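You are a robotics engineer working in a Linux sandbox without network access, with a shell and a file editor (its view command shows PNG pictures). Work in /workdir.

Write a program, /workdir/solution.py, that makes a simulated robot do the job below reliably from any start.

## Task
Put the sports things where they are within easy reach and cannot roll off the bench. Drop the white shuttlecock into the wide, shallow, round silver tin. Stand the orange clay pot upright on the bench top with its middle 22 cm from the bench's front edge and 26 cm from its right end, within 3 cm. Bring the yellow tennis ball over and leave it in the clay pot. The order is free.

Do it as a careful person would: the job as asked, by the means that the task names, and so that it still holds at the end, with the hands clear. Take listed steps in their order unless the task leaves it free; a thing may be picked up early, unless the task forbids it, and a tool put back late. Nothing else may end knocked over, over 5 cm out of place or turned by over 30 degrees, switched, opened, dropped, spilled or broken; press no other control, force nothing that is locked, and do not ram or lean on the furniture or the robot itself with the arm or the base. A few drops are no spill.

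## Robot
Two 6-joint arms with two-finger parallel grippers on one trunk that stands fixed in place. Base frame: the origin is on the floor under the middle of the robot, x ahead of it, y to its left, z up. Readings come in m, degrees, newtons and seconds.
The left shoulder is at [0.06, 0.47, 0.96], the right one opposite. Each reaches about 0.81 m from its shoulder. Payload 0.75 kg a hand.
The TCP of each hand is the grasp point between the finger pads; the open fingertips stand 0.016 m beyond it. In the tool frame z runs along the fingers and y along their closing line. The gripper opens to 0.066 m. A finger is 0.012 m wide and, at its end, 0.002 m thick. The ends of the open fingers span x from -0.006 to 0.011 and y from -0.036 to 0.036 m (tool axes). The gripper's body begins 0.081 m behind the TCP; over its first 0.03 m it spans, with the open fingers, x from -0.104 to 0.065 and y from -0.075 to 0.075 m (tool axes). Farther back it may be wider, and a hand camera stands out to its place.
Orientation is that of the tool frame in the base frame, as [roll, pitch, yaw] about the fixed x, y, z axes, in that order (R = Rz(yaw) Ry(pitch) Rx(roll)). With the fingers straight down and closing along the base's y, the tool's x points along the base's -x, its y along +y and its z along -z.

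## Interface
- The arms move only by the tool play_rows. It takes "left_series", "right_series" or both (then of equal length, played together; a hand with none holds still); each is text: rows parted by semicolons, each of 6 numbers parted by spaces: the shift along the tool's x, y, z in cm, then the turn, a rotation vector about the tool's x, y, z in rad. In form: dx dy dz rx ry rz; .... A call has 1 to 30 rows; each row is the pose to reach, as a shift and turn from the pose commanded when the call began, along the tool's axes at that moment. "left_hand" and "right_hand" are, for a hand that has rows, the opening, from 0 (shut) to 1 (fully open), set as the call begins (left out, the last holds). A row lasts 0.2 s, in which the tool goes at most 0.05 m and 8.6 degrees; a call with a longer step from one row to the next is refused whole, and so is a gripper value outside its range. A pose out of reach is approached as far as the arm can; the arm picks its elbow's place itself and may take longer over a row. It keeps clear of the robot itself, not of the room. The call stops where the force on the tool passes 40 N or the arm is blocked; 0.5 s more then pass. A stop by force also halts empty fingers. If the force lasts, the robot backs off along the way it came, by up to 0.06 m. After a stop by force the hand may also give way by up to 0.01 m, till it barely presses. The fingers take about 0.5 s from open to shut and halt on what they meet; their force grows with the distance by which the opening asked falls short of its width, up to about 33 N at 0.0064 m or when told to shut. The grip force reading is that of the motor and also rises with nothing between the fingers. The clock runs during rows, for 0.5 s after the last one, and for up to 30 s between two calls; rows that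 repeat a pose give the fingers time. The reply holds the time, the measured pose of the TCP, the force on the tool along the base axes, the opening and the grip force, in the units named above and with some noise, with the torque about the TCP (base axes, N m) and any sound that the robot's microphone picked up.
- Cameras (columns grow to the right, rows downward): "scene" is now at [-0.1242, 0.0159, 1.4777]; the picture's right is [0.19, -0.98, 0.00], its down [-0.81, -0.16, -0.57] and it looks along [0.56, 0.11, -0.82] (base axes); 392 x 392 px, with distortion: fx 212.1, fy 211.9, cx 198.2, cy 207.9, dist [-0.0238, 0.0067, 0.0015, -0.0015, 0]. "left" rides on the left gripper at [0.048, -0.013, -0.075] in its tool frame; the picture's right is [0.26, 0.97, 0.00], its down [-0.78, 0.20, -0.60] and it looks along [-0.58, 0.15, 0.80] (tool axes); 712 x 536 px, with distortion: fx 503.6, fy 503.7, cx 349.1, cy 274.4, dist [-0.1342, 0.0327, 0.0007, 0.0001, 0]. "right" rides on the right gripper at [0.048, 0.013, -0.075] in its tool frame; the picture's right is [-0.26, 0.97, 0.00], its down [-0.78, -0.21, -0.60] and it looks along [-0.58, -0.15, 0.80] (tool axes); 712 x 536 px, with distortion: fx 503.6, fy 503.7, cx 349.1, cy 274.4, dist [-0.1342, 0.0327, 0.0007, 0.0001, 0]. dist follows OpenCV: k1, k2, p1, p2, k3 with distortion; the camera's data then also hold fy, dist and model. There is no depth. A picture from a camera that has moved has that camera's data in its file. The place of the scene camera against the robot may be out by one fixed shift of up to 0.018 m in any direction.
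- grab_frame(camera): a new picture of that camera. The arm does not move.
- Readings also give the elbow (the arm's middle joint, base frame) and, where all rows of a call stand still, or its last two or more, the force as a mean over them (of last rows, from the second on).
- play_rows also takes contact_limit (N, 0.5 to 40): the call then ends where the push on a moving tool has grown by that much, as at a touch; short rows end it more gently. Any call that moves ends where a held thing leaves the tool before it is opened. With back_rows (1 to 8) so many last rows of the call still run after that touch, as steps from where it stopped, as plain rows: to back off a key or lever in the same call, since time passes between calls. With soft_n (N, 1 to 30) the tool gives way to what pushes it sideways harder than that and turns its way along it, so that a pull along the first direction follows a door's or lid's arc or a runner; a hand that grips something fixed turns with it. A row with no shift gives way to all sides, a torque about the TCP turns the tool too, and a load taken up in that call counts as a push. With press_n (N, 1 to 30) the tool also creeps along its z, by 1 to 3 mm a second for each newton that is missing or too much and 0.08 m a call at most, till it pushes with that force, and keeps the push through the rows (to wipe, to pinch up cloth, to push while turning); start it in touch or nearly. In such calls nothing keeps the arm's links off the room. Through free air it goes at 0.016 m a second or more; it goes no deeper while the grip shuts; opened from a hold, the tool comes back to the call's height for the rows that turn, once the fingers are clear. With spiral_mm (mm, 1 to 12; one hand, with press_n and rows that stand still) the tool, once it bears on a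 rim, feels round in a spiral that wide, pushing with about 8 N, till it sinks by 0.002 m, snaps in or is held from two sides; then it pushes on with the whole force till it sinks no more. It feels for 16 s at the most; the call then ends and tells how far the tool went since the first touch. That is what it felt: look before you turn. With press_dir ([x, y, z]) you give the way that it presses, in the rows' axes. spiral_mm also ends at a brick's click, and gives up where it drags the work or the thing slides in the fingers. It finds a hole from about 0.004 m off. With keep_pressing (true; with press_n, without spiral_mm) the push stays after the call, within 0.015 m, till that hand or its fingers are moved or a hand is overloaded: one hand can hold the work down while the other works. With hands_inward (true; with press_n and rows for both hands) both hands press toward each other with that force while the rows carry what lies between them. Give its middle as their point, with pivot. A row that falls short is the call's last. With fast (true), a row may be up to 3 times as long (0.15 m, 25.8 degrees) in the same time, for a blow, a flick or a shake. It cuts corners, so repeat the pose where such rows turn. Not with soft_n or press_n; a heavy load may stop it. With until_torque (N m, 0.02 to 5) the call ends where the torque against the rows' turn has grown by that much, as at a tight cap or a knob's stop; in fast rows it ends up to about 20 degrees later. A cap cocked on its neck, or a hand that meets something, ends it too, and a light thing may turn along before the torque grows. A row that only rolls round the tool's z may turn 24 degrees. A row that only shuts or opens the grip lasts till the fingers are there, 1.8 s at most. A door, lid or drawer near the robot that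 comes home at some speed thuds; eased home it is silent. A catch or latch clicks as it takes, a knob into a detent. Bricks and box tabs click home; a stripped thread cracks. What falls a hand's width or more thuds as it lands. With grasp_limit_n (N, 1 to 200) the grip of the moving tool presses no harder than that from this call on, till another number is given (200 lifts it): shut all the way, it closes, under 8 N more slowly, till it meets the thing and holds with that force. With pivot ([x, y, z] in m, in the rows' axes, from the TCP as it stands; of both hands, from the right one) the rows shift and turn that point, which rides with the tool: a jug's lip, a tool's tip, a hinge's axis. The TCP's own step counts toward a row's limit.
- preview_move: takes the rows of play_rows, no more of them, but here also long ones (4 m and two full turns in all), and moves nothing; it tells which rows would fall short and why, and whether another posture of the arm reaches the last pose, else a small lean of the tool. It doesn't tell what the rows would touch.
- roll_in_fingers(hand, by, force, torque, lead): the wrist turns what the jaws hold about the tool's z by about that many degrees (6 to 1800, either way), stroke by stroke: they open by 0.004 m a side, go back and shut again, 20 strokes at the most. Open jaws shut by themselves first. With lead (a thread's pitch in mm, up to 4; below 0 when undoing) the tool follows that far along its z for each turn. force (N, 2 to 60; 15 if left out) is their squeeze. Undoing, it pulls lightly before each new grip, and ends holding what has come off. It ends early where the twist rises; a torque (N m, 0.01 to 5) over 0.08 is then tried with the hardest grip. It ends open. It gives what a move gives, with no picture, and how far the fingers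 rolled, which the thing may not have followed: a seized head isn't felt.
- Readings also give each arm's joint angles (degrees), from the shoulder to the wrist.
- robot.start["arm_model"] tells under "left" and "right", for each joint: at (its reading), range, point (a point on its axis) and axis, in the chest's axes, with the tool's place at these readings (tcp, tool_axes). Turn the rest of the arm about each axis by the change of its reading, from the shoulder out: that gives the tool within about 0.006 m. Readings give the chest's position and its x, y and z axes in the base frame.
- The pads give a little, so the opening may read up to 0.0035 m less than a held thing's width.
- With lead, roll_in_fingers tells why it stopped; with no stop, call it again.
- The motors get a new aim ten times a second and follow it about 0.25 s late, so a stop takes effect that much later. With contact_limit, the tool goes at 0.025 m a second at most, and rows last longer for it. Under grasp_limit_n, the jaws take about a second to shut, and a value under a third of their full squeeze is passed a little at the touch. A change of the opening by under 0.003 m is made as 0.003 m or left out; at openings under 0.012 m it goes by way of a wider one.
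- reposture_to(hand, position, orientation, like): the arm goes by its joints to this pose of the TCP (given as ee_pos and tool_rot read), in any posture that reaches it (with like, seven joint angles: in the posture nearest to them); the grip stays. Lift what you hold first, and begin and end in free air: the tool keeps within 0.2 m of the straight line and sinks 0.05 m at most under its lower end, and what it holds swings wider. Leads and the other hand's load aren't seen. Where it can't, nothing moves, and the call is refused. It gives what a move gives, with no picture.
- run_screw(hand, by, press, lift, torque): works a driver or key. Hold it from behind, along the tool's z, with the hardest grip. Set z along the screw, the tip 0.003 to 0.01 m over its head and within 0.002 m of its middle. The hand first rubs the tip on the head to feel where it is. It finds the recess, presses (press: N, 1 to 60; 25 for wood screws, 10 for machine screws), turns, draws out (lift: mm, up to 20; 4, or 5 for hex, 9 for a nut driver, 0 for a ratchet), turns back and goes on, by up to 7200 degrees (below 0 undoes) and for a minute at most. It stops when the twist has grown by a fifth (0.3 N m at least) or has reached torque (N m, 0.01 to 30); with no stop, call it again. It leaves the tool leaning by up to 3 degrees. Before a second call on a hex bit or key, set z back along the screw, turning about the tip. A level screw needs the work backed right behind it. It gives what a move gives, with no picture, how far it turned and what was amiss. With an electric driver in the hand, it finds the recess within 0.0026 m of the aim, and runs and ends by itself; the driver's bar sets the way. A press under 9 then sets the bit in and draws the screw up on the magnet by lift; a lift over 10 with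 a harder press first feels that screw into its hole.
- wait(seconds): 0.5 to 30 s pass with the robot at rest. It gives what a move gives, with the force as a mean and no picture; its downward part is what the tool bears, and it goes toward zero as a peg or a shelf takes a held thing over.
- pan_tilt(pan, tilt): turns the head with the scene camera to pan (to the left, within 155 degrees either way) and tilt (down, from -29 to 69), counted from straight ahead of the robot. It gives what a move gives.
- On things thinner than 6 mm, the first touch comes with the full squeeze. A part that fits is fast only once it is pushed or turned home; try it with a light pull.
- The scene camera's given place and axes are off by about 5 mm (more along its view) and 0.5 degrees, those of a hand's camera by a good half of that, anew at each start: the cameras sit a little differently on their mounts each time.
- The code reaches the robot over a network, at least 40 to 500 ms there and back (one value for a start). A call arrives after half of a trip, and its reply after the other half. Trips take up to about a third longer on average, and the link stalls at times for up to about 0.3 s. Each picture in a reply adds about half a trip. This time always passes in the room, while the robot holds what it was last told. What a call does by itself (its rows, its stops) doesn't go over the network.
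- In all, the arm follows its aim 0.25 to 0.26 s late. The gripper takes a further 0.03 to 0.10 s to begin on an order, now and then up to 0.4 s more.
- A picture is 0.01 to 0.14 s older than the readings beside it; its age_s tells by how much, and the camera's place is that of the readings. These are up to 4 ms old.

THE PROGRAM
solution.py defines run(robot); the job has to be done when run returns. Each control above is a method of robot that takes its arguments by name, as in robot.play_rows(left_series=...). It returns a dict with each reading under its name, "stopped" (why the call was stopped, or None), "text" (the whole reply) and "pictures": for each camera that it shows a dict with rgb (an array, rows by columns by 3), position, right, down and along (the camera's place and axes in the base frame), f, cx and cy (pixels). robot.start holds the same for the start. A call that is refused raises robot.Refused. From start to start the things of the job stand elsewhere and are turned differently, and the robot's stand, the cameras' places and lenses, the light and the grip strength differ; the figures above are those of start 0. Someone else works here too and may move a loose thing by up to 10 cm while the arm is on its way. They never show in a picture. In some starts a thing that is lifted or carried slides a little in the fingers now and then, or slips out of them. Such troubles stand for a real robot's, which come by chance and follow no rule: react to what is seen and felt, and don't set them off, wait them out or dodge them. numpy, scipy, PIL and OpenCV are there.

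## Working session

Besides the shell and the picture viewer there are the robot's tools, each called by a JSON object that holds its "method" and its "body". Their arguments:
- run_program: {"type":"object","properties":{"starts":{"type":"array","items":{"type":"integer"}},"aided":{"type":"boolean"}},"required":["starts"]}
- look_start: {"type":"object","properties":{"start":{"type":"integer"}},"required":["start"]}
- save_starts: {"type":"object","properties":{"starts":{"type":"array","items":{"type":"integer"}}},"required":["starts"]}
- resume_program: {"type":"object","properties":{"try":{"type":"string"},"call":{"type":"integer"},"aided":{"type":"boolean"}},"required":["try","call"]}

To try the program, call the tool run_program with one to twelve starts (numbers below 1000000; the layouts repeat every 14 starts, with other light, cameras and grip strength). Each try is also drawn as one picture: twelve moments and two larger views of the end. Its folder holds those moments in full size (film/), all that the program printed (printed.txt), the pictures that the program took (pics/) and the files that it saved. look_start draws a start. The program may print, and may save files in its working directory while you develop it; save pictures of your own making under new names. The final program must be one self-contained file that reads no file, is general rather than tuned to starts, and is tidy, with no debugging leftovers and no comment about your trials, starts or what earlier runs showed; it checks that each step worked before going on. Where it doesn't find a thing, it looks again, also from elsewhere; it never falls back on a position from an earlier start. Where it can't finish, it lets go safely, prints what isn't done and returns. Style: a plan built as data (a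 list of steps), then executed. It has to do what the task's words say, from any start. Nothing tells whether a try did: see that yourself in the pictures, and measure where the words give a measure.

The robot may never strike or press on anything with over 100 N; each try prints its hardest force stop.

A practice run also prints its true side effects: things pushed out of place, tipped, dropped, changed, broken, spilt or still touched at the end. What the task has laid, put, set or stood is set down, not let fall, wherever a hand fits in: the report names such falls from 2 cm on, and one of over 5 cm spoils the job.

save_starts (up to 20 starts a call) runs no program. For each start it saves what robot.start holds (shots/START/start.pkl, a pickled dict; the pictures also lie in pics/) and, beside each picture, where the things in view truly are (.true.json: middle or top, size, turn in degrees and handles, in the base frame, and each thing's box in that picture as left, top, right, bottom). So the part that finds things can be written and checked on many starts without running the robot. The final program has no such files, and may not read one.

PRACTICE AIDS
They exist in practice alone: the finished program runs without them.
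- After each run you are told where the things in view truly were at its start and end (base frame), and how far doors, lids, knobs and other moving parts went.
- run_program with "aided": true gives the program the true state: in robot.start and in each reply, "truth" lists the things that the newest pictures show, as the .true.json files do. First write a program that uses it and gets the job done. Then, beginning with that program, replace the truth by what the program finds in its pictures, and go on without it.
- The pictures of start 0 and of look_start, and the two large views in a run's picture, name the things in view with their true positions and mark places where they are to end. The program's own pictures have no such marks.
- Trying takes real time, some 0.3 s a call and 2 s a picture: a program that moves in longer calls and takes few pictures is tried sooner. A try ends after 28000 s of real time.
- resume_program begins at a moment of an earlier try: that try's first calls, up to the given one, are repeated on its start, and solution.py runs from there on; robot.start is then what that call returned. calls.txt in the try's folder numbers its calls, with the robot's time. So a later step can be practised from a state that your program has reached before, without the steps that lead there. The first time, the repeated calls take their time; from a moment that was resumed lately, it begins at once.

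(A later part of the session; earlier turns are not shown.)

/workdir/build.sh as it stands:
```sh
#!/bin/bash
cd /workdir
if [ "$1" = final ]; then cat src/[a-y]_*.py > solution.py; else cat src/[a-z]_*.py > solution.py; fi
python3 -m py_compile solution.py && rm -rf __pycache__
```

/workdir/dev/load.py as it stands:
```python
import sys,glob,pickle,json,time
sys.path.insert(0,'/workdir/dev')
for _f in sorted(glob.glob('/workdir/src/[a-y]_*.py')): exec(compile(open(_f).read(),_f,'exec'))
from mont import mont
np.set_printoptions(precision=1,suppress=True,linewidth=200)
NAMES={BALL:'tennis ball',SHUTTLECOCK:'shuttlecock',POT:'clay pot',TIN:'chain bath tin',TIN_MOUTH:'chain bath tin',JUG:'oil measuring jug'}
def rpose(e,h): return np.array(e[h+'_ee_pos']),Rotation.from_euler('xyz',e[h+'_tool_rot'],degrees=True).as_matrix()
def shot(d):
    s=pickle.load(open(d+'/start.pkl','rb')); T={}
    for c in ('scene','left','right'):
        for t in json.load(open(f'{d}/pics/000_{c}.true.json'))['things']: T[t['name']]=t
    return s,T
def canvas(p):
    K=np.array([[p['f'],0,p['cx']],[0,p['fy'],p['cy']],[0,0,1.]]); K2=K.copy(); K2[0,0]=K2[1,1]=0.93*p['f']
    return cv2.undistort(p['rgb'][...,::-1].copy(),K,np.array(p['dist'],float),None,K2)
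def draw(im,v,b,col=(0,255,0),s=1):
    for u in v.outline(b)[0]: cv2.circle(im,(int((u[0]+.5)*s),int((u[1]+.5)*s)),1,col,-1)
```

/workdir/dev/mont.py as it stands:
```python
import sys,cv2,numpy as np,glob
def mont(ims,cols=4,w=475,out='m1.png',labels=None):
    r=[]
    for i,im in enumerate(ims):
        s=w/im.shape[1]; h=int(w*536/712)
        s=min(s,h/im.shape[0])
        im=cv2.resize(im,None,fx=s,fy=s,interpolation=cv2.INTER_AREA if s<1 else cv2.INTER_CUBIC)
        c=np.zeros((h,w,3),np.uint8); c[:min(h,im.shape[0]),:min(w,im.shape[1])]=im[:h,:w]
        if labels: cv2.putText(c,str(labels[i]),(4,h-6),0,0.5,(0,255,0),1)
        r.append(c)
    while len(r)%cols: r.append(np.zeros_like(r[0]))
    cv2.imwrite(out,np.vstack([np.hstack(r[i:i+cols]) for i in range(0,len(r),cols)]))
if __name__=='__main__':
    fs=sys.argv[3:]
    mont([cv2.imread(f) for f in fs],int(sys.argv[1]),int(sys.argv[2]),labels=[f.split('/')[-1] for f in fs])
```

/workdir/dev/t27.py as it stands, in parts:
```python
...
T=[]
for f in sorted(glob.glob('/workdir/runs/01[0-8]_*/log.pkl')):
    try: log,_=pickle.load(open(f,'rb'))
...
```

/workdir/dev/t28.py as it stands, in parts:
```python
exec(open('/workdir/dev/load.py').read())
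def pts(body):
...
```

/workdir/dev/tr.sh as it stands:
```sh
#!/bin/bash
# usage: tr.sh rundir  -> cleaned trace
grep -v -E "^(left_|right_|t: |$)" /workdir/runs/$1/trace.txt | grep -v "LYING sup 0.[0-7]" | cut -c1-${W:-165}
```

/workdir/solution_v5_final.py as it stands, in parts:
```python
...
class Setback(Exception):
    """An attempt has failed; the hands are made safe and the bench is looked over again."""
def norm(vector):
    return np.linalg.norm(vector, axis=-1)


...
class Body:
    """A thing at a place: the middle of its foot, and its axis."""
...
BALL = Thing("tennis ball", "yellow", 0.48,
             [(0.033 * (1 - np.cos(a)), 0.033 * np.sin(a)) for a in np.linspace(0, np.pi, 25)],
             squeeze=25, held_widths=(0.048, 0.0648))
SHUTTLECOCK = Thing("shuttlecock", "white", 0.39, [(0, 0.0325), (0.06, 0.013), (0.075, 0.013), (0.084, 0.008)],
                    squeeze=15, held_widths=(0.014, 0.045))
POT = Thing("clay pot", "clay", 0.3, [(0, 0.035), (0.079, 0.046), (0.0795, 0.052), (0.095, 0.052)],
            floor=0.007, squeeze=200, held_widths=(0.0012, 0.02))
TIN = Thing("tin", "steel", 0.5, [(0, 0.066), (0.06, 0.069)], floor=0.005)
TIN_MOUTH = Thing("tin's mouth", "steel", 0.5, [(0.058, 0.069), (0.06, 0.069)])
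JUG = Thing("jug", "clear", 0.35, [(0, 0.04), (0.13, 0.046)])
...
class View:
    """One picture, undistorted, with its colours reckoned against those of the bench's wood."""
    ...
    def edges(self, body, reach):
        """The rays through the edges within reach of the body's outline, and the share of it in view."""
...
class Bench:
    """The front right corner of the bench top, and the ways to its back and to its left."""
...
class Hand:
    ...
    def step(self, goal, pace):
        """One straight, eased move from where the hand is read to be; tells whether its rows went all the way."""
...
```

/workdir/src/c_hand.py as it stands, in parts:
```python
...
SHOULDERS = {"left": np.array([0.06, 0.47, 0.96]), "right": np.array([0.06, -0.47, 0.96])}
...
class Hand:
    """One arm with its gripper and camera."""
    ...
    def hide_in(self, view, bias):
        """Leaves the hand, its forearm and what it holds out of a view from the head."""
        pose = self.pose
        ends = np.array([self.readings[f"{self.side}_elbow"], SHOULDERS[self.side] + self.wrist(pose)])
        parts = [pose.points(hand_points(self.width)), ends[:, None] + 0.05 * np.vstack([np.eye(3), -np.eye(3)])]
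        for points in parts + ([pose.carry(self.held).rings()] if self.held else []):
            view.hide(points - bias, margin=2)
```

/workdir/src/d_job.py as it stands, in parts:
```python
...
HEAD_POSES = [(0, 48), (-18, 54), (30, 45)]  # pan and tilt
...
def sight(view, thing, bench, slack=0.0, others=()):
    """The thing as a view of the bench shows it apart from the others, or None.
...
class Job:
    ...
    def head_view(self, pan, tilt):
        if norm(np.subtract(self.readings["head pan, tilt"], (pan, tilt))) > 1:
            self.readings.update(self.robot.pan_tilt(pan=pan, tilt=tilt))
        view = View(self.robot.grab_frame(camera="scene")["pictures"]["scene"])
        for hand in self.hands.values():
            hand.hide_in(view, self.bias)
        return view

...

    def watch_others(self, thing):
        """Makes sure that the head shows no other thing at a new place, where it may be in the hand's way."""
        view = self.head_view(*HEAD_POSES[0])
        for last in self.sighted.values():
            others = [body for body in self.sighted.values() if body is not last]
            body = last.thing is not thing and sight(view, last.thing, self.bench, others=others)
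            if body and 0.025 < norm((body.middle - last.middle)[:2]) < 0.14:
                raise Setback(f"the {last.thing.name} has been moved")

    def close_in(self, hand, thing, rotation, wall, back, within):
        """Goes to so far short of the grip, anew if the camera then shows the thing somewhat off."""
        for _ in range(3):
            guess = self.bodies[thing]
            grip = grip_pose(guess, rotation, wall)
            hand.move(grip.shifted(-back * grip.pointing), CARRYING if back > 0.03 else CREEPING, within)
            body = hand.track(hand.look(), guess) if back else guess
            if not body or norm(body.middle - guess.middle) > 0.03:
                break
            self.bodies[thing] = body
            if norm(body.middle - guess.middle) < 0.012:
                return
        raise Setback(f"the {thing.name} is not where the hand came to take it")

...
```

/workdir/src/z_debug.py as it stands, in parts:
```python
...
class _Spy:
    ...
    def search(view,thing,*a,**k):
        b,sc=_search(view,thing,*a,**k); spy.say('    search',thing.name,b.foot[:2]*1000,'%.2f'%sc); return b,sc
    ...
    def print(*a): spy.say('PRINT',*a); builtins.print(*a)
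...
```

```bash
cd /workdir; grep -H "WATCH" runs/022_*/trace.txt | cut -c6-150; cat runs/022_*/trace.txt | grep -o " T[0-9.]* w [0-9.]*" | sort -r | head -8; for s in 2102 2111; do echo == $s; dev/tr.sh 022_start$s | grep -B22 "PRINT Setback" | grep -v -E "search|fit (tin|jug|clay|tennis)" | cut -c1-150; done; dev/tr.sh 022_start2109 | grep -E "mark|fit clay pot   sup 1.00 view 1.00" | cut -c1-150 | tail -12
```

```text
022_start2102/trace.txt:WATCH alarm the tin has been moved truly moved []
022_start2102/trace.txt:WATCH alarm the tin has been moved truly moved []
022_start2102/trace.txt:WATCH alarm the tin has been moved truly moved []
022_start2102/trace.txt:WATCH alarm the tin has been moved truly moved []
022_start2103/trace.txt:WATCH alarm the clay pot has been moved truly moved ['clay pot']
022_start2103/trace.txt:WATCH alarm the tin has been moved truly moved []
022_start2103/trace.txt:WATCH alarm the tin has been moved truly moved []
022_start2103/trace.txt:WATCH alarm the tin has been moved truly moved []
022_start2106/trace.txt:WATCH alarm the tin has been moved truly moved []
022_start2108/trace.txt:WATCH alarm the tin has been moved truly moved []
022_start2108/trace.txt:WATCH alarm the tin has been moved truly moved []
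022_start2108/trace.txt:WATCH alarm the tin has been moved truly moved []
022_start2109/trace.txt:WATCH alarm the tin has been moved truly moved []
022_start2109/trace.txt:WATCH alarm the tin has been moved truly moved []
022_start2109/trace.txt:WATCH alarm the tin has been moved truly moved []
022_start2109/trace.txt:WATCH alarm the tin has been moved truly moved []
022_start2110/trace.txt:WATCH alarm the tin has been moved truly moved []
022_start2110/trace.txt:WATCH alarm the tin has been moved truly moved []
022_start2110/trace.txt:WATCH alarm the tin has been moved truly moved []
022_start2111/trace.txt:WATCH alarm the tin has been moved truly moved []
 T0.65 w 0.0059
 T0.63 w 0.0057
 T0.62 w 0.0059
 T0.62 w 0.0043
 T0.60 w 0.0046
 T0.59 w 0.0059
 T0.55 w 0.0057
 T0.55 w 0.0045
== 2102
> approach
  #4 t14 l n12 d [ -62.6 -260.9  120.3] p [ 281.4  290.9 1033.9] F [0.5, 2.0, 8.0] T0.37 w 0.0661 0.1 s291 
  PIC 1 left
    fit shuttlecock   sup 0.93 view 1.00 at [419.  170.7 899.5] chg [-17.7  14.1  -2.5] lean [-0.4  1.3] err [-2.  12.7 -2.5]
    fit shuttlecock   sup 0.93 view 1.00 at [419.  170.4 899.2] chg [10.3 -2.2 -2.8] lean [-0.4  1.2] err [-2.  12.4 -2.8]
    choice left tilt 35 yaw -40 0
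> watch_others
  PIC 2 scene
  #5 t19 l n11 d [-90.9  -4.8  98.2] p [376.4 206.2 998.7] F [-10.1, 10.4, -2.8] T0.33 w 0.0661 0.0 s364 
      TRUTH shuttlecock [0.445, 0.067, 0.902] tilt 0
  PIC 3 left
    fit shuttlecock   sup 0.00 view 0.41 at [419.  170.7 899.5] chg [0. 0. 0.] lean [0. 0.] err [-26.  103.7  -2.5]
    fit shuttlecock   sup 0.00 view 0.39 at [419.  170.7 899.5] chg [0. 0. 0.] lean [0. 0.] err [-26.  103.7  -2.5]
PRINT Setback: the shuttlecock is not where the hand came to take it
== 2111
  #5 t19 l n9 d [-86.1 -10.9  52.3] p [ 355.   124.5 1019.7] F [-9.3, 12.1, -4.8] T0.08 w 0.066 0.1 s446 
  PIC 3 left
    fit shuttlecock   sup 1.00 view 0.51 at [391.  106.3 902.7] chg [ 4.  -1.4 -1.4] lean [-0.1 -0.5] err [-2.   1.3  0.7]
    fit shuttlecock   sup 1.00 view 0.51 at [390.7 106.3 903.2] chg [ 3.6 -1.4 -0.9] lean [-0.1 -0.5] err [-2.3  1.3  1.2]
> watch_others
  PIC 4 scene
  #6 t22 l n5 d [-1.8  3.8 48.5] p [377.4 111.  982. ] F [0.7, -2.6, 6.7] T0.41 w 0.066 0.0 s445 
      TRUTH shuttlecock [0.338, 0.123, 0.902] tilt 0
  #7 t23 l n2 d [6.1 3.3 3.2] p [377.3 115.2 976.4] F [2.5, -2.8, 4.7] T0.23 w 0.066 0.0 s442 
      TRUTH shuttlecock [0.323, 0.127, 0.902] tilt 0
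  PIC 5 left
    fit shuttlecock   sup 0.00 view 0.53 at [391.  106.3 902.7] chg [0. 0. 0.] lean [0. 0.] err [ 68.  -20.7   0.7]
    fit shuttlecock   sup 0.00 view 0.53 at [391.  106.3 902.7] chg [0. 0. 0.] lean [0. 0.] err [ 68.  -20.7   0.7]
PRINT Setback: the shuttlecock is not where the hand came to take it
    fit clay pot   sup 1.00 view 1.00 at [ 606.4 -206.2  907.5] chg [-6.4  1.8  0. ] lean [0. 0.] err [-8.6  8.8  0.5]
    fit clay pot   sup 1.00 view 1.00 at [ 606.1 -206.2  907.5] chg [-6.7  1.8  0. ] lean [0. 0.] err [-8.9  8.8  0.5]
    fit clay pot   sup 1.00 view 1.00 at [ 606.2 -206.2  907.5] chg [-6.6  1.8  0. ] lean [0. 0.] err [-8.8  8.8  0.5]
    fit clay pot   sup 1.00 view 1.00 at [ 606.1 -205.9  907.5] chg [-2.6  2.1  0. ] lean [0. 0.] err [-8.9  9.1  0.5]
    mark [410.8 -76.4] bias [-4.2 -1.2  0. ]
> attempt clay pot onto its mark
    fit clay pot   sup 1.00 view 1.00 at [ 612.  -224.1  906.2] chg [ 10.  -17.   -1.3] lean [1.8 1.4] err [-3.  -9.1 -0.8]
    fit clay pot   sup 1.00 view 1.00 at [ 612.  -224.1  906.1] chg [ 6.1 -5.  -1.4] lean [1.8 1.4] err [-3.  -9.1 -0.9]
    fit clay pot   sup 1.00 view 1.00 at [421.1 -70.4 907.5] chg [-3.7  1.6  0. ] lean [0. 0.] err [-4.9  7.6  0.5]
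    mark [410.8 -76.4] bias [  8.4 -14.4  -0. ]
    fit clay pot   sup 1.00 view 1.00 at [420.7 -70.9 907.5] chg [7.9 1.1 0. ] lean [0. 0.] err [-5.3  8.1  0.5]
    mark [410.8 -76.4] bias [  6.8 -13.6  -0. ]
```

```bash
cd /workdir; cat > dev/t30.py <<'EOF'
exec(open('/workdir/dev/load.py').read())
TH={t.name:t for t in (TIN,POT,JUG,BALL,SHUTTLECOCK)}
out=[]
for run in sorted(glob.glob('/workdir/runs/022_*')):
    log,_=pickle.load(open(run+'/log.pkl','rb')); W=pickle.load(open(run+'/watch.pkl','rb'))
    for i,name,S,bias,b,st in W:
        r,cam,p,tr=log[i]; v=View(p); B=Bench(*b)
        for side in SHOULDERS: Hand(None,side,r).hide_in(v,bias)
        S={TH[k]:Body(TH[k],*x) for k,x in S.items()}
        for t,last in S.items():
            if t.name==name: continue
            body=sight(v,t,B,others=[x for x in S.values() if x is not last])
            true=norm(st[NAMES[t]]-tr[NAMES[t]]['centre']) if NAMES[t] in st else -1
            if body:
                bb=Body(TIN_MOUTH,body.foot,body.axis) if t is TIN else body
                out.append((run[-4:],i,t.name,norm((body.middle-last.middle)[:2]),v.edges(bb,0.004)[1],v.edges(body,0.004)[1],true,body.upright))
            else: out.append((run[-4:],i,t.name,-1,0,0,true,True))
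pickle.dump(out,open('/workdir/dev/t30.pkl','wb'))
for n in TH:
    o=[x for x in out if x[2]==n]; print(n,len(o),'unsighted',sum(x[3]<0 for x in o))
for x in out:
    if x[3]>0.012 or x[6]>0.02: print(x[:3],'d %.3f view %.2f %.2f true %.3f'%x[3:7],x[7])
EOF
python3 dev/t30.py
```

```text
tin 148 unsighted 17
clay pot 106 unsighted 32
jug 148 unsighted 53
tennis ball 87 unsighted 1
shuttlecock 0 unsighted 0
('2102', 36, 'tin') d 0.071 view 0.76 0.73 true 0.000 True
('2102', 38, 'tin') d 0.068 view 0.75 0.67 true 0.000 True
('2102', 40, 'tin') d 0.069 view 0.74 0.64 true 0.000 True
('2102', 42, 'tin') d 0.069 view 0.74 0.64 true 0.000 True
('2103', 21, 'clay pot') d 0.084 view 0.71 0.71 true 0.082 True
('2103', 37, 'tin') d 0.091 view 0.87 0.79 true 0.000 True
('2103', 39, 'tin') d 0.091 view 0.87 0.76 true 0.000 True
('2103', 41, 'tin') d 0.091 view 0.87 0.76 true 0.000 True
('2105', 4, 'tin') d 0.020 view 0.57 0.57 true 0.000 True
('2106', 23, 'tin') d 0.077 view 0.80 0.71 true 0.000 True
('2107', 23, 'jug') d 0.226 view 0.72 0.72 true 0.000 True
('2107', 25, 'tin') d 0.013 view 0.61 0.63 true 0.000 True
('2107', 25, 'jug') d 0.226 view 0.80 0.80 true 0.000 True
('2107', 27, 'tin') d 0.014 view 0.61 0.63 true 0.000 True
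('2107', 29, 'tin') d 0.016 view 0.59 0.63 true 0.000 True
('2108', 26, 'tin') d 0.076 view 0.79 0.72 true 0.000 True
('2108', 28, 'tin') d 0.076 view 0.71 0.66 true 0.000 True
('2108', 30, 'tin') d 0.081 view 0.73 0.67 true 0.000 True
('2109', 23, 'tin') d 0.075 view 0.79 0.72 true 0.000 True
('2109', 25, 'tin') d 0.073 view 0.72 0.65 true 0.000 True
('2109', 27, 'tin') d 0.073 view 0.71 0.65 true 0.000 True
('2109', 29, 'tin') d 0.073 view 0.71 0.65 true 0.000 True
('2110', 25, 'tin') d 0.092 view 0.97 0.81 true 0.000 True
('2110', 27, 'tin') d 0.090 view 0.95 0.78 true 0.000 True
('2110', 29, 'tin') d 0.089 view 0.96 0.77 true 0.000 True
('2111', 12, 'tin') d 0.016 view 0.55 0.58 true 0.000 True
('2111', 27, 'tin') d 0.100 view 0.74 0.58 true 0.000 True
('2111', 35, 'tin') d 0.014 view 0.54 0.51 true 0.000 True
```

```bash
cd /workdir; grep -l "TRUTH oil" runs/*/trace.txt; echo tin; grep -H "TRUTH chain" runs/*/trace.txt | cut -c6-100 | head -20; ls runs/*/trace.txt | wc -l; dev/tr.sh 022_start2103 | grep -B32 "PRINT Setback" | cut -c1-150
```

```text
runs/015_start3004/trace.txt
runs/015_start3007/trace.txt
tin
010_start1004/trace.txt:      TRUTH chain bath tin [0.547, 0.196, 0.896] tilt 5
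010_start1004/trace.txt:      TRUTH chain bath tin [0.542, 0.203, 0.89] tilt 0
70
  #46 t120 r n6 d [0. 0. 0.] p [ 378.   -98.8 1072.9] F [-14.9, -18.1, -12.1] T0.28 w 0.0659 0.0 s576 
> survey
  #47 t124 r n14 d [ 320.5 -108.   -85.1] p [ 221.8 -398.6 1147.1] F [7.9, 5.2, 9.3] T0.31 w 0.0659 0.0 s425 
  PIC 19 scene
    search tin's mouth [540. 109.] 0.65
    fit tin's mouth   sup 0.90 view 1.00 at [538.9 107.2 890. ] chg [-1.1 -1.8  0. ] lean [0. 0.] err [ 1.9 -4.8  0. ]
    search clay pot [ 432. -143.] 0.67
    fit clay pot   sup 1.00 view 1.00 at [ 425.8 -141.3  907.5] chg [-6.2  1.7  0. ] lean [0. 0.] err [ 1.8 -5.3  0.5]
    search jug [556. -47.] 0.54
    fit jug   sup 0.98 view 1.00 at [547.5 -47.8 925. ] chg [-8.5 -0.8  0. ] lean [0. 0.] err [ 7.5 -5.8  0. ]
    inside white 0.25
    inside yellow 0.00
    search tennis ball [376.   1.] 0.75
    fit tennis ball   sup 1.00 view 1.00 at [376.5   1.5 893. ] chg [0.5 0.5 0. ] lean [0. 0.] err [ 2.5 -5.5  0. ]
    mark [ 414. -145.] bias [-5.7  6.   0. ]
> attempt tennis ball into the clay pot
> pick_up
> approach
  #48 t130 r n15 d [-122.1  321.   134.7] p [ 343.   -81.7 1015.8] F [-11.3, -15.1, -6.4] T0.15 w 0.0659 0.0 s500 
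      TRUTH clay pot [0.348, -0.166, 0.907] tilt 0
  PIC 20 right
    search tennis ball [374.7  -0.5] 0.46
    fit tennis ball   sup 0.94 view 1.00 at [370.2   1.6 896.1] chg [-0.5 -5.9  3.1] lean [0.5 0.2] err [-3.8 -5.4  3.1]
    fit tennis ball   sup 0.94 view 1.00 at [370.3   1.4 896. ] chg [-4.5  1.9  3. ] lean [0.5 0.3] err [-3.7 -5.6  3. ]
    choice right tilt 15 yaw 72 0
> watch_others
  PIC 21 scene
    search tin's mouth [540. 109.] 0.64
    fit tin's mouth   sup 0.89 view 1.00 at [538.8 106.9 890. ] chg [-1.2 -2.1  0. ] lean [0. 0.] err [ 1.8 -5.1  0. ]
    search clay pot [ 352. -175.] 0.67
    fit clay pot   sup 1.00 view 0.71 at [ 347.7 -171.9  907.5] chg [-4.3  3.1  0. ] lean [0. 0.] err [-0.3 -5.9  0.5]
WATCH alarm the clay pot has been moved truly moved ['clay pot']
PRINT Setback: the clay pot has been moved
```

```bash
cd /workdir; python3 - <<'EOF'
import glob,re,numpy as np
true,false=[],[]
for f in glob.glob('runs/01[0-8]_*/trace.txt')+glob.glob('runs/022_*/trace.txt'):
    L=open(f).read().split('\n'); ctx=''
    for i,l in enumerate(L):
        if l.startswith('> '): ctx=l.split()[1]
        if "search tin's mouth" in l and "fit tin's mouth" in L[i+1] and 'err' in L[i+1]:
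            sc=float(l.split()[-1]); e=np.array(re.search(r'err \[(.*?)\]',L[i+1]).group(1).split(),float); sup=float(re.search(r'sup (\S+)',L[i+1]).group(1)); vw=float(re.search(r'view (\S+)',L[i+1]).group(1))
            (true if np.linalg.norm(e[:2])<48 else false).append((ctx,sc,sup,vw,f[5:18]))
for ctx in ('survey','put_into','watch_others'):
    for name,X in (('true',true),('false',false)):
        a=np.array([x[1:4] for x in X if x[0]==ctx])
        if len(a): print(ctx,name,len(a),'score',np.percentile(a[:,0],[0,2,10,50,100]).round(2),'sup',np.percentile(a[:,1],[0,2,10,50,90,100]).round(2))
print([x for x in false if x[0]!='watch_others'])
EOF
```

```text
survey true 296 score [0.6  0.61 0.64 0.69 0.96] sup [0.44 0.79 0.8  0.89 1.   1.  ]
survey false 8 score [0.59 0.6  0.64 0.68 0.82] sup [0.54 0.58 0.74 0.85 0.92 1.  ]
put_into true 65 score [0.72 0.75 0.81 0.86 0.93] sup [0.81 0.81 0.94 0.97 0.98 0.99]
watch_others true 112 score [0.53 0.54 0.6  0.65 0.87] sup [0.66 0.68 0.8  0.88 0.97 1.  ]
watch_others false 21 score [0.5  0.5  0.51 0.58 0.61] sup [0.61 0.62 0.67 0.74 0.8  0.83]
[('survey', 0.68, 0.84, 0.53, '010_start1003'), ('survey', 0.68, 0.86, 0.53, '010_start1003'), ('survey', 0.68, 0.88, 0.54, '010_start1003'), ('survey', 0.59, 0.54, 1.0, '013_start2017'), ('survey', 0.67, 0.84, 0.58, '010_start1004'), ('survey', 0.66, 0.89, 0.59, '010_start1004'), ('survey', 0.67, 0.83, 0.59, '010_start1004'), ('survey', 0.82, 1.0, 1.0, '013_start2015')]
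```

```bash
cd /workdir; python3 - <<'EOF'
p='src/d_job.py'; s=open(p).read()
old=s[s.index('    def watch_others'):s.index('    def close_in')]
new='''    def watch_others(self, thing):
        """Makes sure that the head shows no other thing of the plan at a new place, where it may be in the way."""
        view = self.head_view(*HEAD_POSES[0])
        for other in [step.thing for step in self.plan if step.thing is not thing and step.thing in self.sighted]:
            last = self.sighted[other]
            body = sight(view, other, self.bench, others=[body for body in self.sighted.values() if body is not last])
            if body and 0.025 < norm((body.middle - last.middle)[:2]) < 0.14:
                raise Setback(f"the {other.name} has been moved")

'''
s=s.replace(old,new)
open(p,'w').write(s)
EOF
./build.sh final; awk 'length>120{print FILENAME": "FNR": "length}' solution.py; diff solution_v5_final.py solution.py; for s in 2100 2106; do dev/tr.sh 022_start$s | grep -E "^  #|fit (shuttlecock|tennis ball)  .*view 0|^> (attempt|put)" | cut -c1-150 | awk '/attempt/{c=0} {if(c++<16)print}'; done | head -70
```

```text
402a403
> BUMP = 0.8  # newton metres; an empty hand that reads more has met something
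545a547,548
>         if not self.held and norm(self.readings[f"{self.side}_torque"]) > BUMP:
>             raise Setback(f"something is in the {self.side} hand's way")
693c696
<     SHUTTLECOCK: [(0.045, 0.005), (0, (0.004, 0.004, 0.003))],
---
>     SHUTTLECOCK: [(0.09, 0.015), (0.045, 0.005), (0, (0.004, 0.004, 0.003))],
695c698
<     BALL: [(0.045, 0.005), (0.024, (0.004, 0.002, 0.005)), (0.016, (0.004, 0.0015, 0.005)), (0, 0.004)],
---
>     BALL: [(0.09, 0.015), (0.045, 0.005), (0.024, (0.004, 0.002, 0.005)), (0.016, (0.004, 0.0015, 0.005)), (0, 0.004)],
909a913,921
>     def watch_others(self, thing):
>         """Makes sure that the head shows no other thing of the plan at a new place, where it may be in the way."""
>         view = self.head_view(*HEAD_POSES[0])
>         for other in [step.thing for step in self.plan if step.thing is not thing and step.thing in self.sighted]:
>             last = self.sighted[other]
>             body = sight(view, other, self.bench, others=[body for body in self.sighted.values() if body is not last])
>             if body and 0.025 < norm((body.middle - last.middle)[:2]) < 0.14:
>                 raise Setback(f"the {other.name} has been moved")
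> 
927a940
>             self.watch_others(thing)
  #1 t4 l n14 d [ 68.1 341.8  -5.5] p [ 217.9  551.9 1146.1] F [-6.8, -4.6, -10.2] T0.16 w 0.0659 0.0 s426 
  #2 t7 r n14 d [  61.7 -330.9   -5. ] p [ 223.7 -399.5 1150.4] F [8.9, 5.8, 8.5] T0.35 w 0.0659 0.0 s429 
> attempt shuttlecock into the tin
  #4 t13 l n9 d [ -18.9 -161.7  115.3] p [ 239.4  390.7 1036.6] F [1.1, 0.9, 6.7] T0.40 w 0.0659 0.1 s338 
  #5 t18 l n6 d [-56.7 -16.7   9.1] p [ 279.7  352.4 1023.9] F [-8.5, 6.5, -4.8] T0.35 w 0.0659 0.0 s365 
    fit shuttlecock   sup 1.00 view 0.91 at [283.6 354.2 905.6] chg [ 2.3  0.7 -0.2] lean [ 0.1 -0.4] err [-3.4  2.2  3.6]
    fit shuttlecock   sup 0.98 view 0.89 at [282.9 353.6 905.7] chg [ 1.7  0.1 -0.1] lean [ 0.3 -0.6] err [-4.1  1.6  3.7]
  #6 t22 l n5 d [-6.8  3.  41.2] p [289.8 349.9 987.8] F [1.4, -1.2, 6.4] T0.40 w 0.0659 0.0 s343 
  #7 t23 l n2 d [4.3 1.4 5.1] p [286.4 352.5 982.3] F [0.2, -1.8, 7.5] T0.41 w 0.0659 0.1 s338 
    fit shuttlecock   sup 1.00 view 0.82 at [284.3 354.9 904.9] chg [ 0.8  0.6 -0.8] lean [-0.  0.] err [-2.7  2.9  2.9]
    fit shuttlecock   sup 0.98 view 0.81 at [284.2 354.7 904.9] chg [ 0.6  0.5 -0.7] lean [ 0. -0.] err [-2.8  2.7  2.9]
  #8 t28 l n11 d [-0.4  1.3 45.4] p [288.1 353.5 937.4] F [1.8, -0.2, 6.5] T0.39 w 0.0659 0.0 s311 
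  #9 t32 l n6 d [0. 0. 0.] p [287.5 353.3 936. ] F [2.6, -0.5, 6.4] T0.40 w 0.0265 13.5 s311 
  #10 t34 l n8 d [  0.1  -0.1 -28. ] p [285.2 354.9 956.4] F [0.6, 0.9, -9.3] T0.38 w 0.0265 13.8 s325 
  #11 t36 l n3 d [-2.5 -0.5 -7.7] p [287.9 352.7 963.9] F [0.2, 0.2, -8.0] T0.40 w 0.0265 14.3 s329 
> put_into
  #12 t38 l n6 d [  0.5  -0.2 -61.5] p [ 289.3  352.3 1026.2] F [1.2, -1.0, -7.9] T0.40 w 0.0265 13.7 s371 
  #13 t40 l n5 d [-52.9  -9.3  -0.1] p [ 331.5  324.2 1032. ] F [-10.7, 6.6, -4.8] T0.39 w 0.0265 13.4 s409 
> attempt clay pot onto its mark
  #32 t79 r n11 d [-177.2  150.5  106.9] p [ 396.6 -252.  1049.5] F [-1.9, -1.7, 5.6] T0.35 w 0.0659 0.0 s382 
  #33 t85 r n15 d [-114.5  -32.9  136.1] p [ 557.  -183.9  997.4] F [-18.2, -8.2, -4.6] T0.31 w 0.0659 0.1 s503 
  #34 t86 r n2 d [-3.8 -2.9 -5.2] p [ 559.1 -186.1  999.1] F [-0.6, 0.5, 0.8] T0.40 w 0.0659 0.1 s504 
  #35 t90 r n7 d [-7.1 -4.2 25.7] p [ 577.2 -177.7  988.2] F [-18.0, -9.2, -3.3] T0.14 w 0.0659 0.0 s516 
  #36 t92 r n3 d [ 3.  -1.2  5.4] p [ 579.4 -177.8  984.7] F [-6.9, -2.8, 1.4] T0.15 w 0.0659 0.0 s516 
  #37 t96 r n7 d [ 0.5 -0.5 24.5] p [ 590.2 -172.4  960.3] F [-18.4, -9.4, -2.0] T0.36 w 0.0659 0.1 s522 
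  #38 t97 r n2 d [-3.7  0.9 -2.4] p [ 592.1 -170.9  965.1] F [-20.5, -12.0, -3.1] T0.34 w 0.0659 0.0 s524 
  #39 t99 r n6 d [0. 0. 0.] p [ 593.4 -169.9  965.4] F [-2.2, -2.0, 2.6] T0.55 w 0.0057 30.8 s525 
  #40 t102 r n8 d [-16.1  -0.2 -22.9] p [ 591.4 -171.1  976.3] F [-12.0, -5.7, -9.5] T0.35 w 0.0057 30.4 s532 
  #41 t103 r n5 d [-11.4  -0.1 -13. ] p [ 593.8 -170.4  984.3] F [-0.5, -0.3, -7.9] T0.09 w 0.0057 31.0 s535 
  #42 t105 r n3 d [-5.   0.6 -7.6] p [ 594.9 -170.4  986.9] F [9.3, 4.1, -8.0] T0.12 w 0.0057 30.9 s535 
> put_down
  #43 t107 r n6 d [ 21.9  53.3 -17.5] p [ 546.6 -140.3  993.6] F [22.2, 13.7, -1.1] T0.45 w 0.0057 30.6 s511 
  #44 t109 r n6 d [ 22.3  58.3 -12.7] p [ 488.7 -109.8  991.4] F [18.5, 14.5, -0.7] T0.41 w 0.005 31.0 s487 
  #45 t111 r n6 d [11.6 56.5 -9.2] p [438.7 -79.3 994.1] F [16.3, 14.9, -0.2] T0.37 w 0.0042 30.5 s473 
> attempt tennis ball into the clay pot
  #57 t140 r n16 d [113.  342.9 140.8] p [ 107.1  -62.9 1015.4] F [3.3, -13.1, -1.7] T0.32 w 0.0659 0.1 s396 
  #58 t147 r n19 d [-129.6   -3.7  205.2] p [308.8  60.  962.9] F [-6.4, -17.7, -1.2] T0.37 w 0.0659 0.0 s495 
  #59 t150 r n5 d [-7.4 -4.  49.4] p [345.9  78.8 932.5] F [-7.6, -17.9, 2.1] T0.35 w 0.0659 0.1 s515 
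    fit tennis ball   sup 1.00 view 0.90 at [375.6  96.3 893. ] chg [ 1.  -0.3 -0. ] lean [-0.3  0.2] err [ 1.6 -3.7  0. ]
    fit tennis ball   sup 0.98 view 0.90 at [375.5  96.2 893. ] chg [ 1.  -0.4 -0.1] lean [-0.2  0.1] err [ 1.5 -3.8 -0. ]
  #60 t154 r n6 d [ 0.2 -0.9 20.3] p [357.   85.4 918.3] F [-7.7, -19.7, 0.9] T0.22 w 0.0659 0.1 s521 
  #61 t157 r n3 d [-0.6 -0.6  9. ] p [362.   88.4 912.9] F [-8.2, -20.3, 0.7] T0.09 w 0.0659 0.0 s525 
    fit tennis ball   sup 1.00 view 0.91 at [375.8  96.  893.1] chg [ 0.3 -0.2  0. ] lean [-0.2  0.2] err [ 1.8 -4.   0.1]
    fit tennis ball   sup 0.99 view 0.91 at [375.8  96.  893. ] chg [ 0.3 -0.3 -0. ] lean [-0.  0.] err [ 1.8 -4.   0. ]
  #62 t160 r n5 d [-0.4 -0.9 17.2] p [373.1  95.4 901.2] F [-9.1, -20.1, 1.6] T0.16 w 0.0659 0.1 s534 
  #63 t163 r n6 d [0. 0. 0.] p [373.   95.7 899.5] F [-9.7, -19.6, 1.3] T0.30 w 0.0607 21.9 s535 
  #64 t165 r n8 d [-19.7  -0.1 -19.9] p [372.9  94.4 906.9] F [-4.1, -8.6, -6.7] T0.34 w 0.0607 21.8 s540 
  #65 t167 r n6 d [-14.7   0.6 -14.5] p [373.7  95.3 920.1] F [4.1, 8.6, -8.2] T0.24 w 0.0607 22.3 s540 
> put_into
  #66 t170 r n6 d [-19.6  -0.7 -55.8] p [354.1  82.7 979. ] F [8.6, 24.8, -0.6] T0.22 w 0.0607 22.9 s534 
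  #1 t4 l n18 d [ 48.6 439.5  -4.7] p [ 215.5  549.9 1146.7] F [-6.1, -4.7, -9.8] T0.14 w 0.0659 0.0 s425 
  #2 t7 r n12 d [  42.3 -276.    -5.6] p [ 222.2 -400.6 1148.6] F [9.1, 5.2, 8.5] T0.35 w 0.0659 0.2 s427 
> attempt shuttlecock into the tin
  #4 t14 l n15 d [ -25.8 -341.7  120.1] p [ 243.5  211.1 1032.6] F [-4.6, 9.2, -4.7] T0.38 w 0.0659 0.1 s347 
  #5 t19 l n9 d [-90.6 -12.5  56.4] p [ 295.   119.3 1018.3] F [-6.2, 11.0, -2.9] T0.34 w 0.0659 0.1 s414 
    fit shuttlecock   sup 1.00 view 0.53 at [319.1  81.4 900. ] chg [ 4.  -5.4 -3.7] lean [ 0.2 -0.2] err [-0.9  0.4 -2. ]
    fit shuttlecock   sup 1.00 view 0.52 at [318.8  81.8 900.5] chg [ 3.6 -5.  -3.2] lean [ 0.2 -0.2] err [-1.2  0.8 -1.5]
  #6 t23 l n5 d [-5.5 -1.7 51.7] p [309.3  95.  975. ] F [-4.2, 6.1, 2.4] T0.47 w 0.0659 0.0 s415 
    fit shuttlecock   sup 1.00 view 0.53 at [320.2  81.3 900.5] chg [ 1.1 -0.1  0.4] lean [-0.1 -0.1] err [ 0.2  0.3 -1.5]
    fit shuttlecock   sup 1.00 view 0.54 at [320.4  81.1 900.2] chg [ 1.2 -0.4  0.2] lean [-0.1 -0.1] err [ 0.4  0.1 -1.8]
    fit tennis ball   sup 0.96 view 0.56 at [446.3  35.8 893. ] chg [-5.   1.5  0. ] lean [0. 0.] err [6.3 6.8 0. ]
  #7 t27 l n11 d [ 1.   1.3 45.5] p [320.3  78.9 933.5] F [-5.3, 8.0, 3.1] T0.43 w 0.0659 0.1 s415 
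  #8 t30 l n6 d [0. 0. 0.] p [321.4  78.2 933.4] F [-6.3, 9.7, -0.5] T0.23 w 0.0304 13.5 s416 
  #9 t32 l n8 d [-11.9   0.  -25.4] p [320.8  79.2 943.2] F [0.8, -0.9, -8.7] T0.39 w 0.0273 14.2 s426 
  #10 t34 l n5 d [ -8.2   0.  -16.3] p [320.   78.  961.8] F [3.9, -6.6, -5.8] T0.05 w 0.0273 14.4 s427 
> put_into
  #11 t36 l n6 d [-26.2  -0.3 -55.9] p [ 319.4   79.2 1023.4] F [1.9, -1.0, -8.5] T0.37 w 0.0273 13.8 s456 
  #12 t38 l n6 d [-12.5  62.2   5.6] p [ 375.6  104.9 1039.7] F [-11.0, 10.2, -6.0] T0.20 w 0.0273 14.1 s468 
> attempt clay pot onto its mark
  #31 t78 r n12 d [-180.1  175.9  104.7] p [ 396.6 -227.6 1046.5] F [-13.5, -9.5, -6.3] T0.42 w 0.0659 0.0 s475 
```

```bash
cd /workdir; ./build.sh final; rm -rf src_v6; cp -r src src_v6; cp solution.py solution_v6_final.py; md5sum solution.py
```

```text
2687a2053553fa61bcfd0f0c0b8a35fe  solution.py
```

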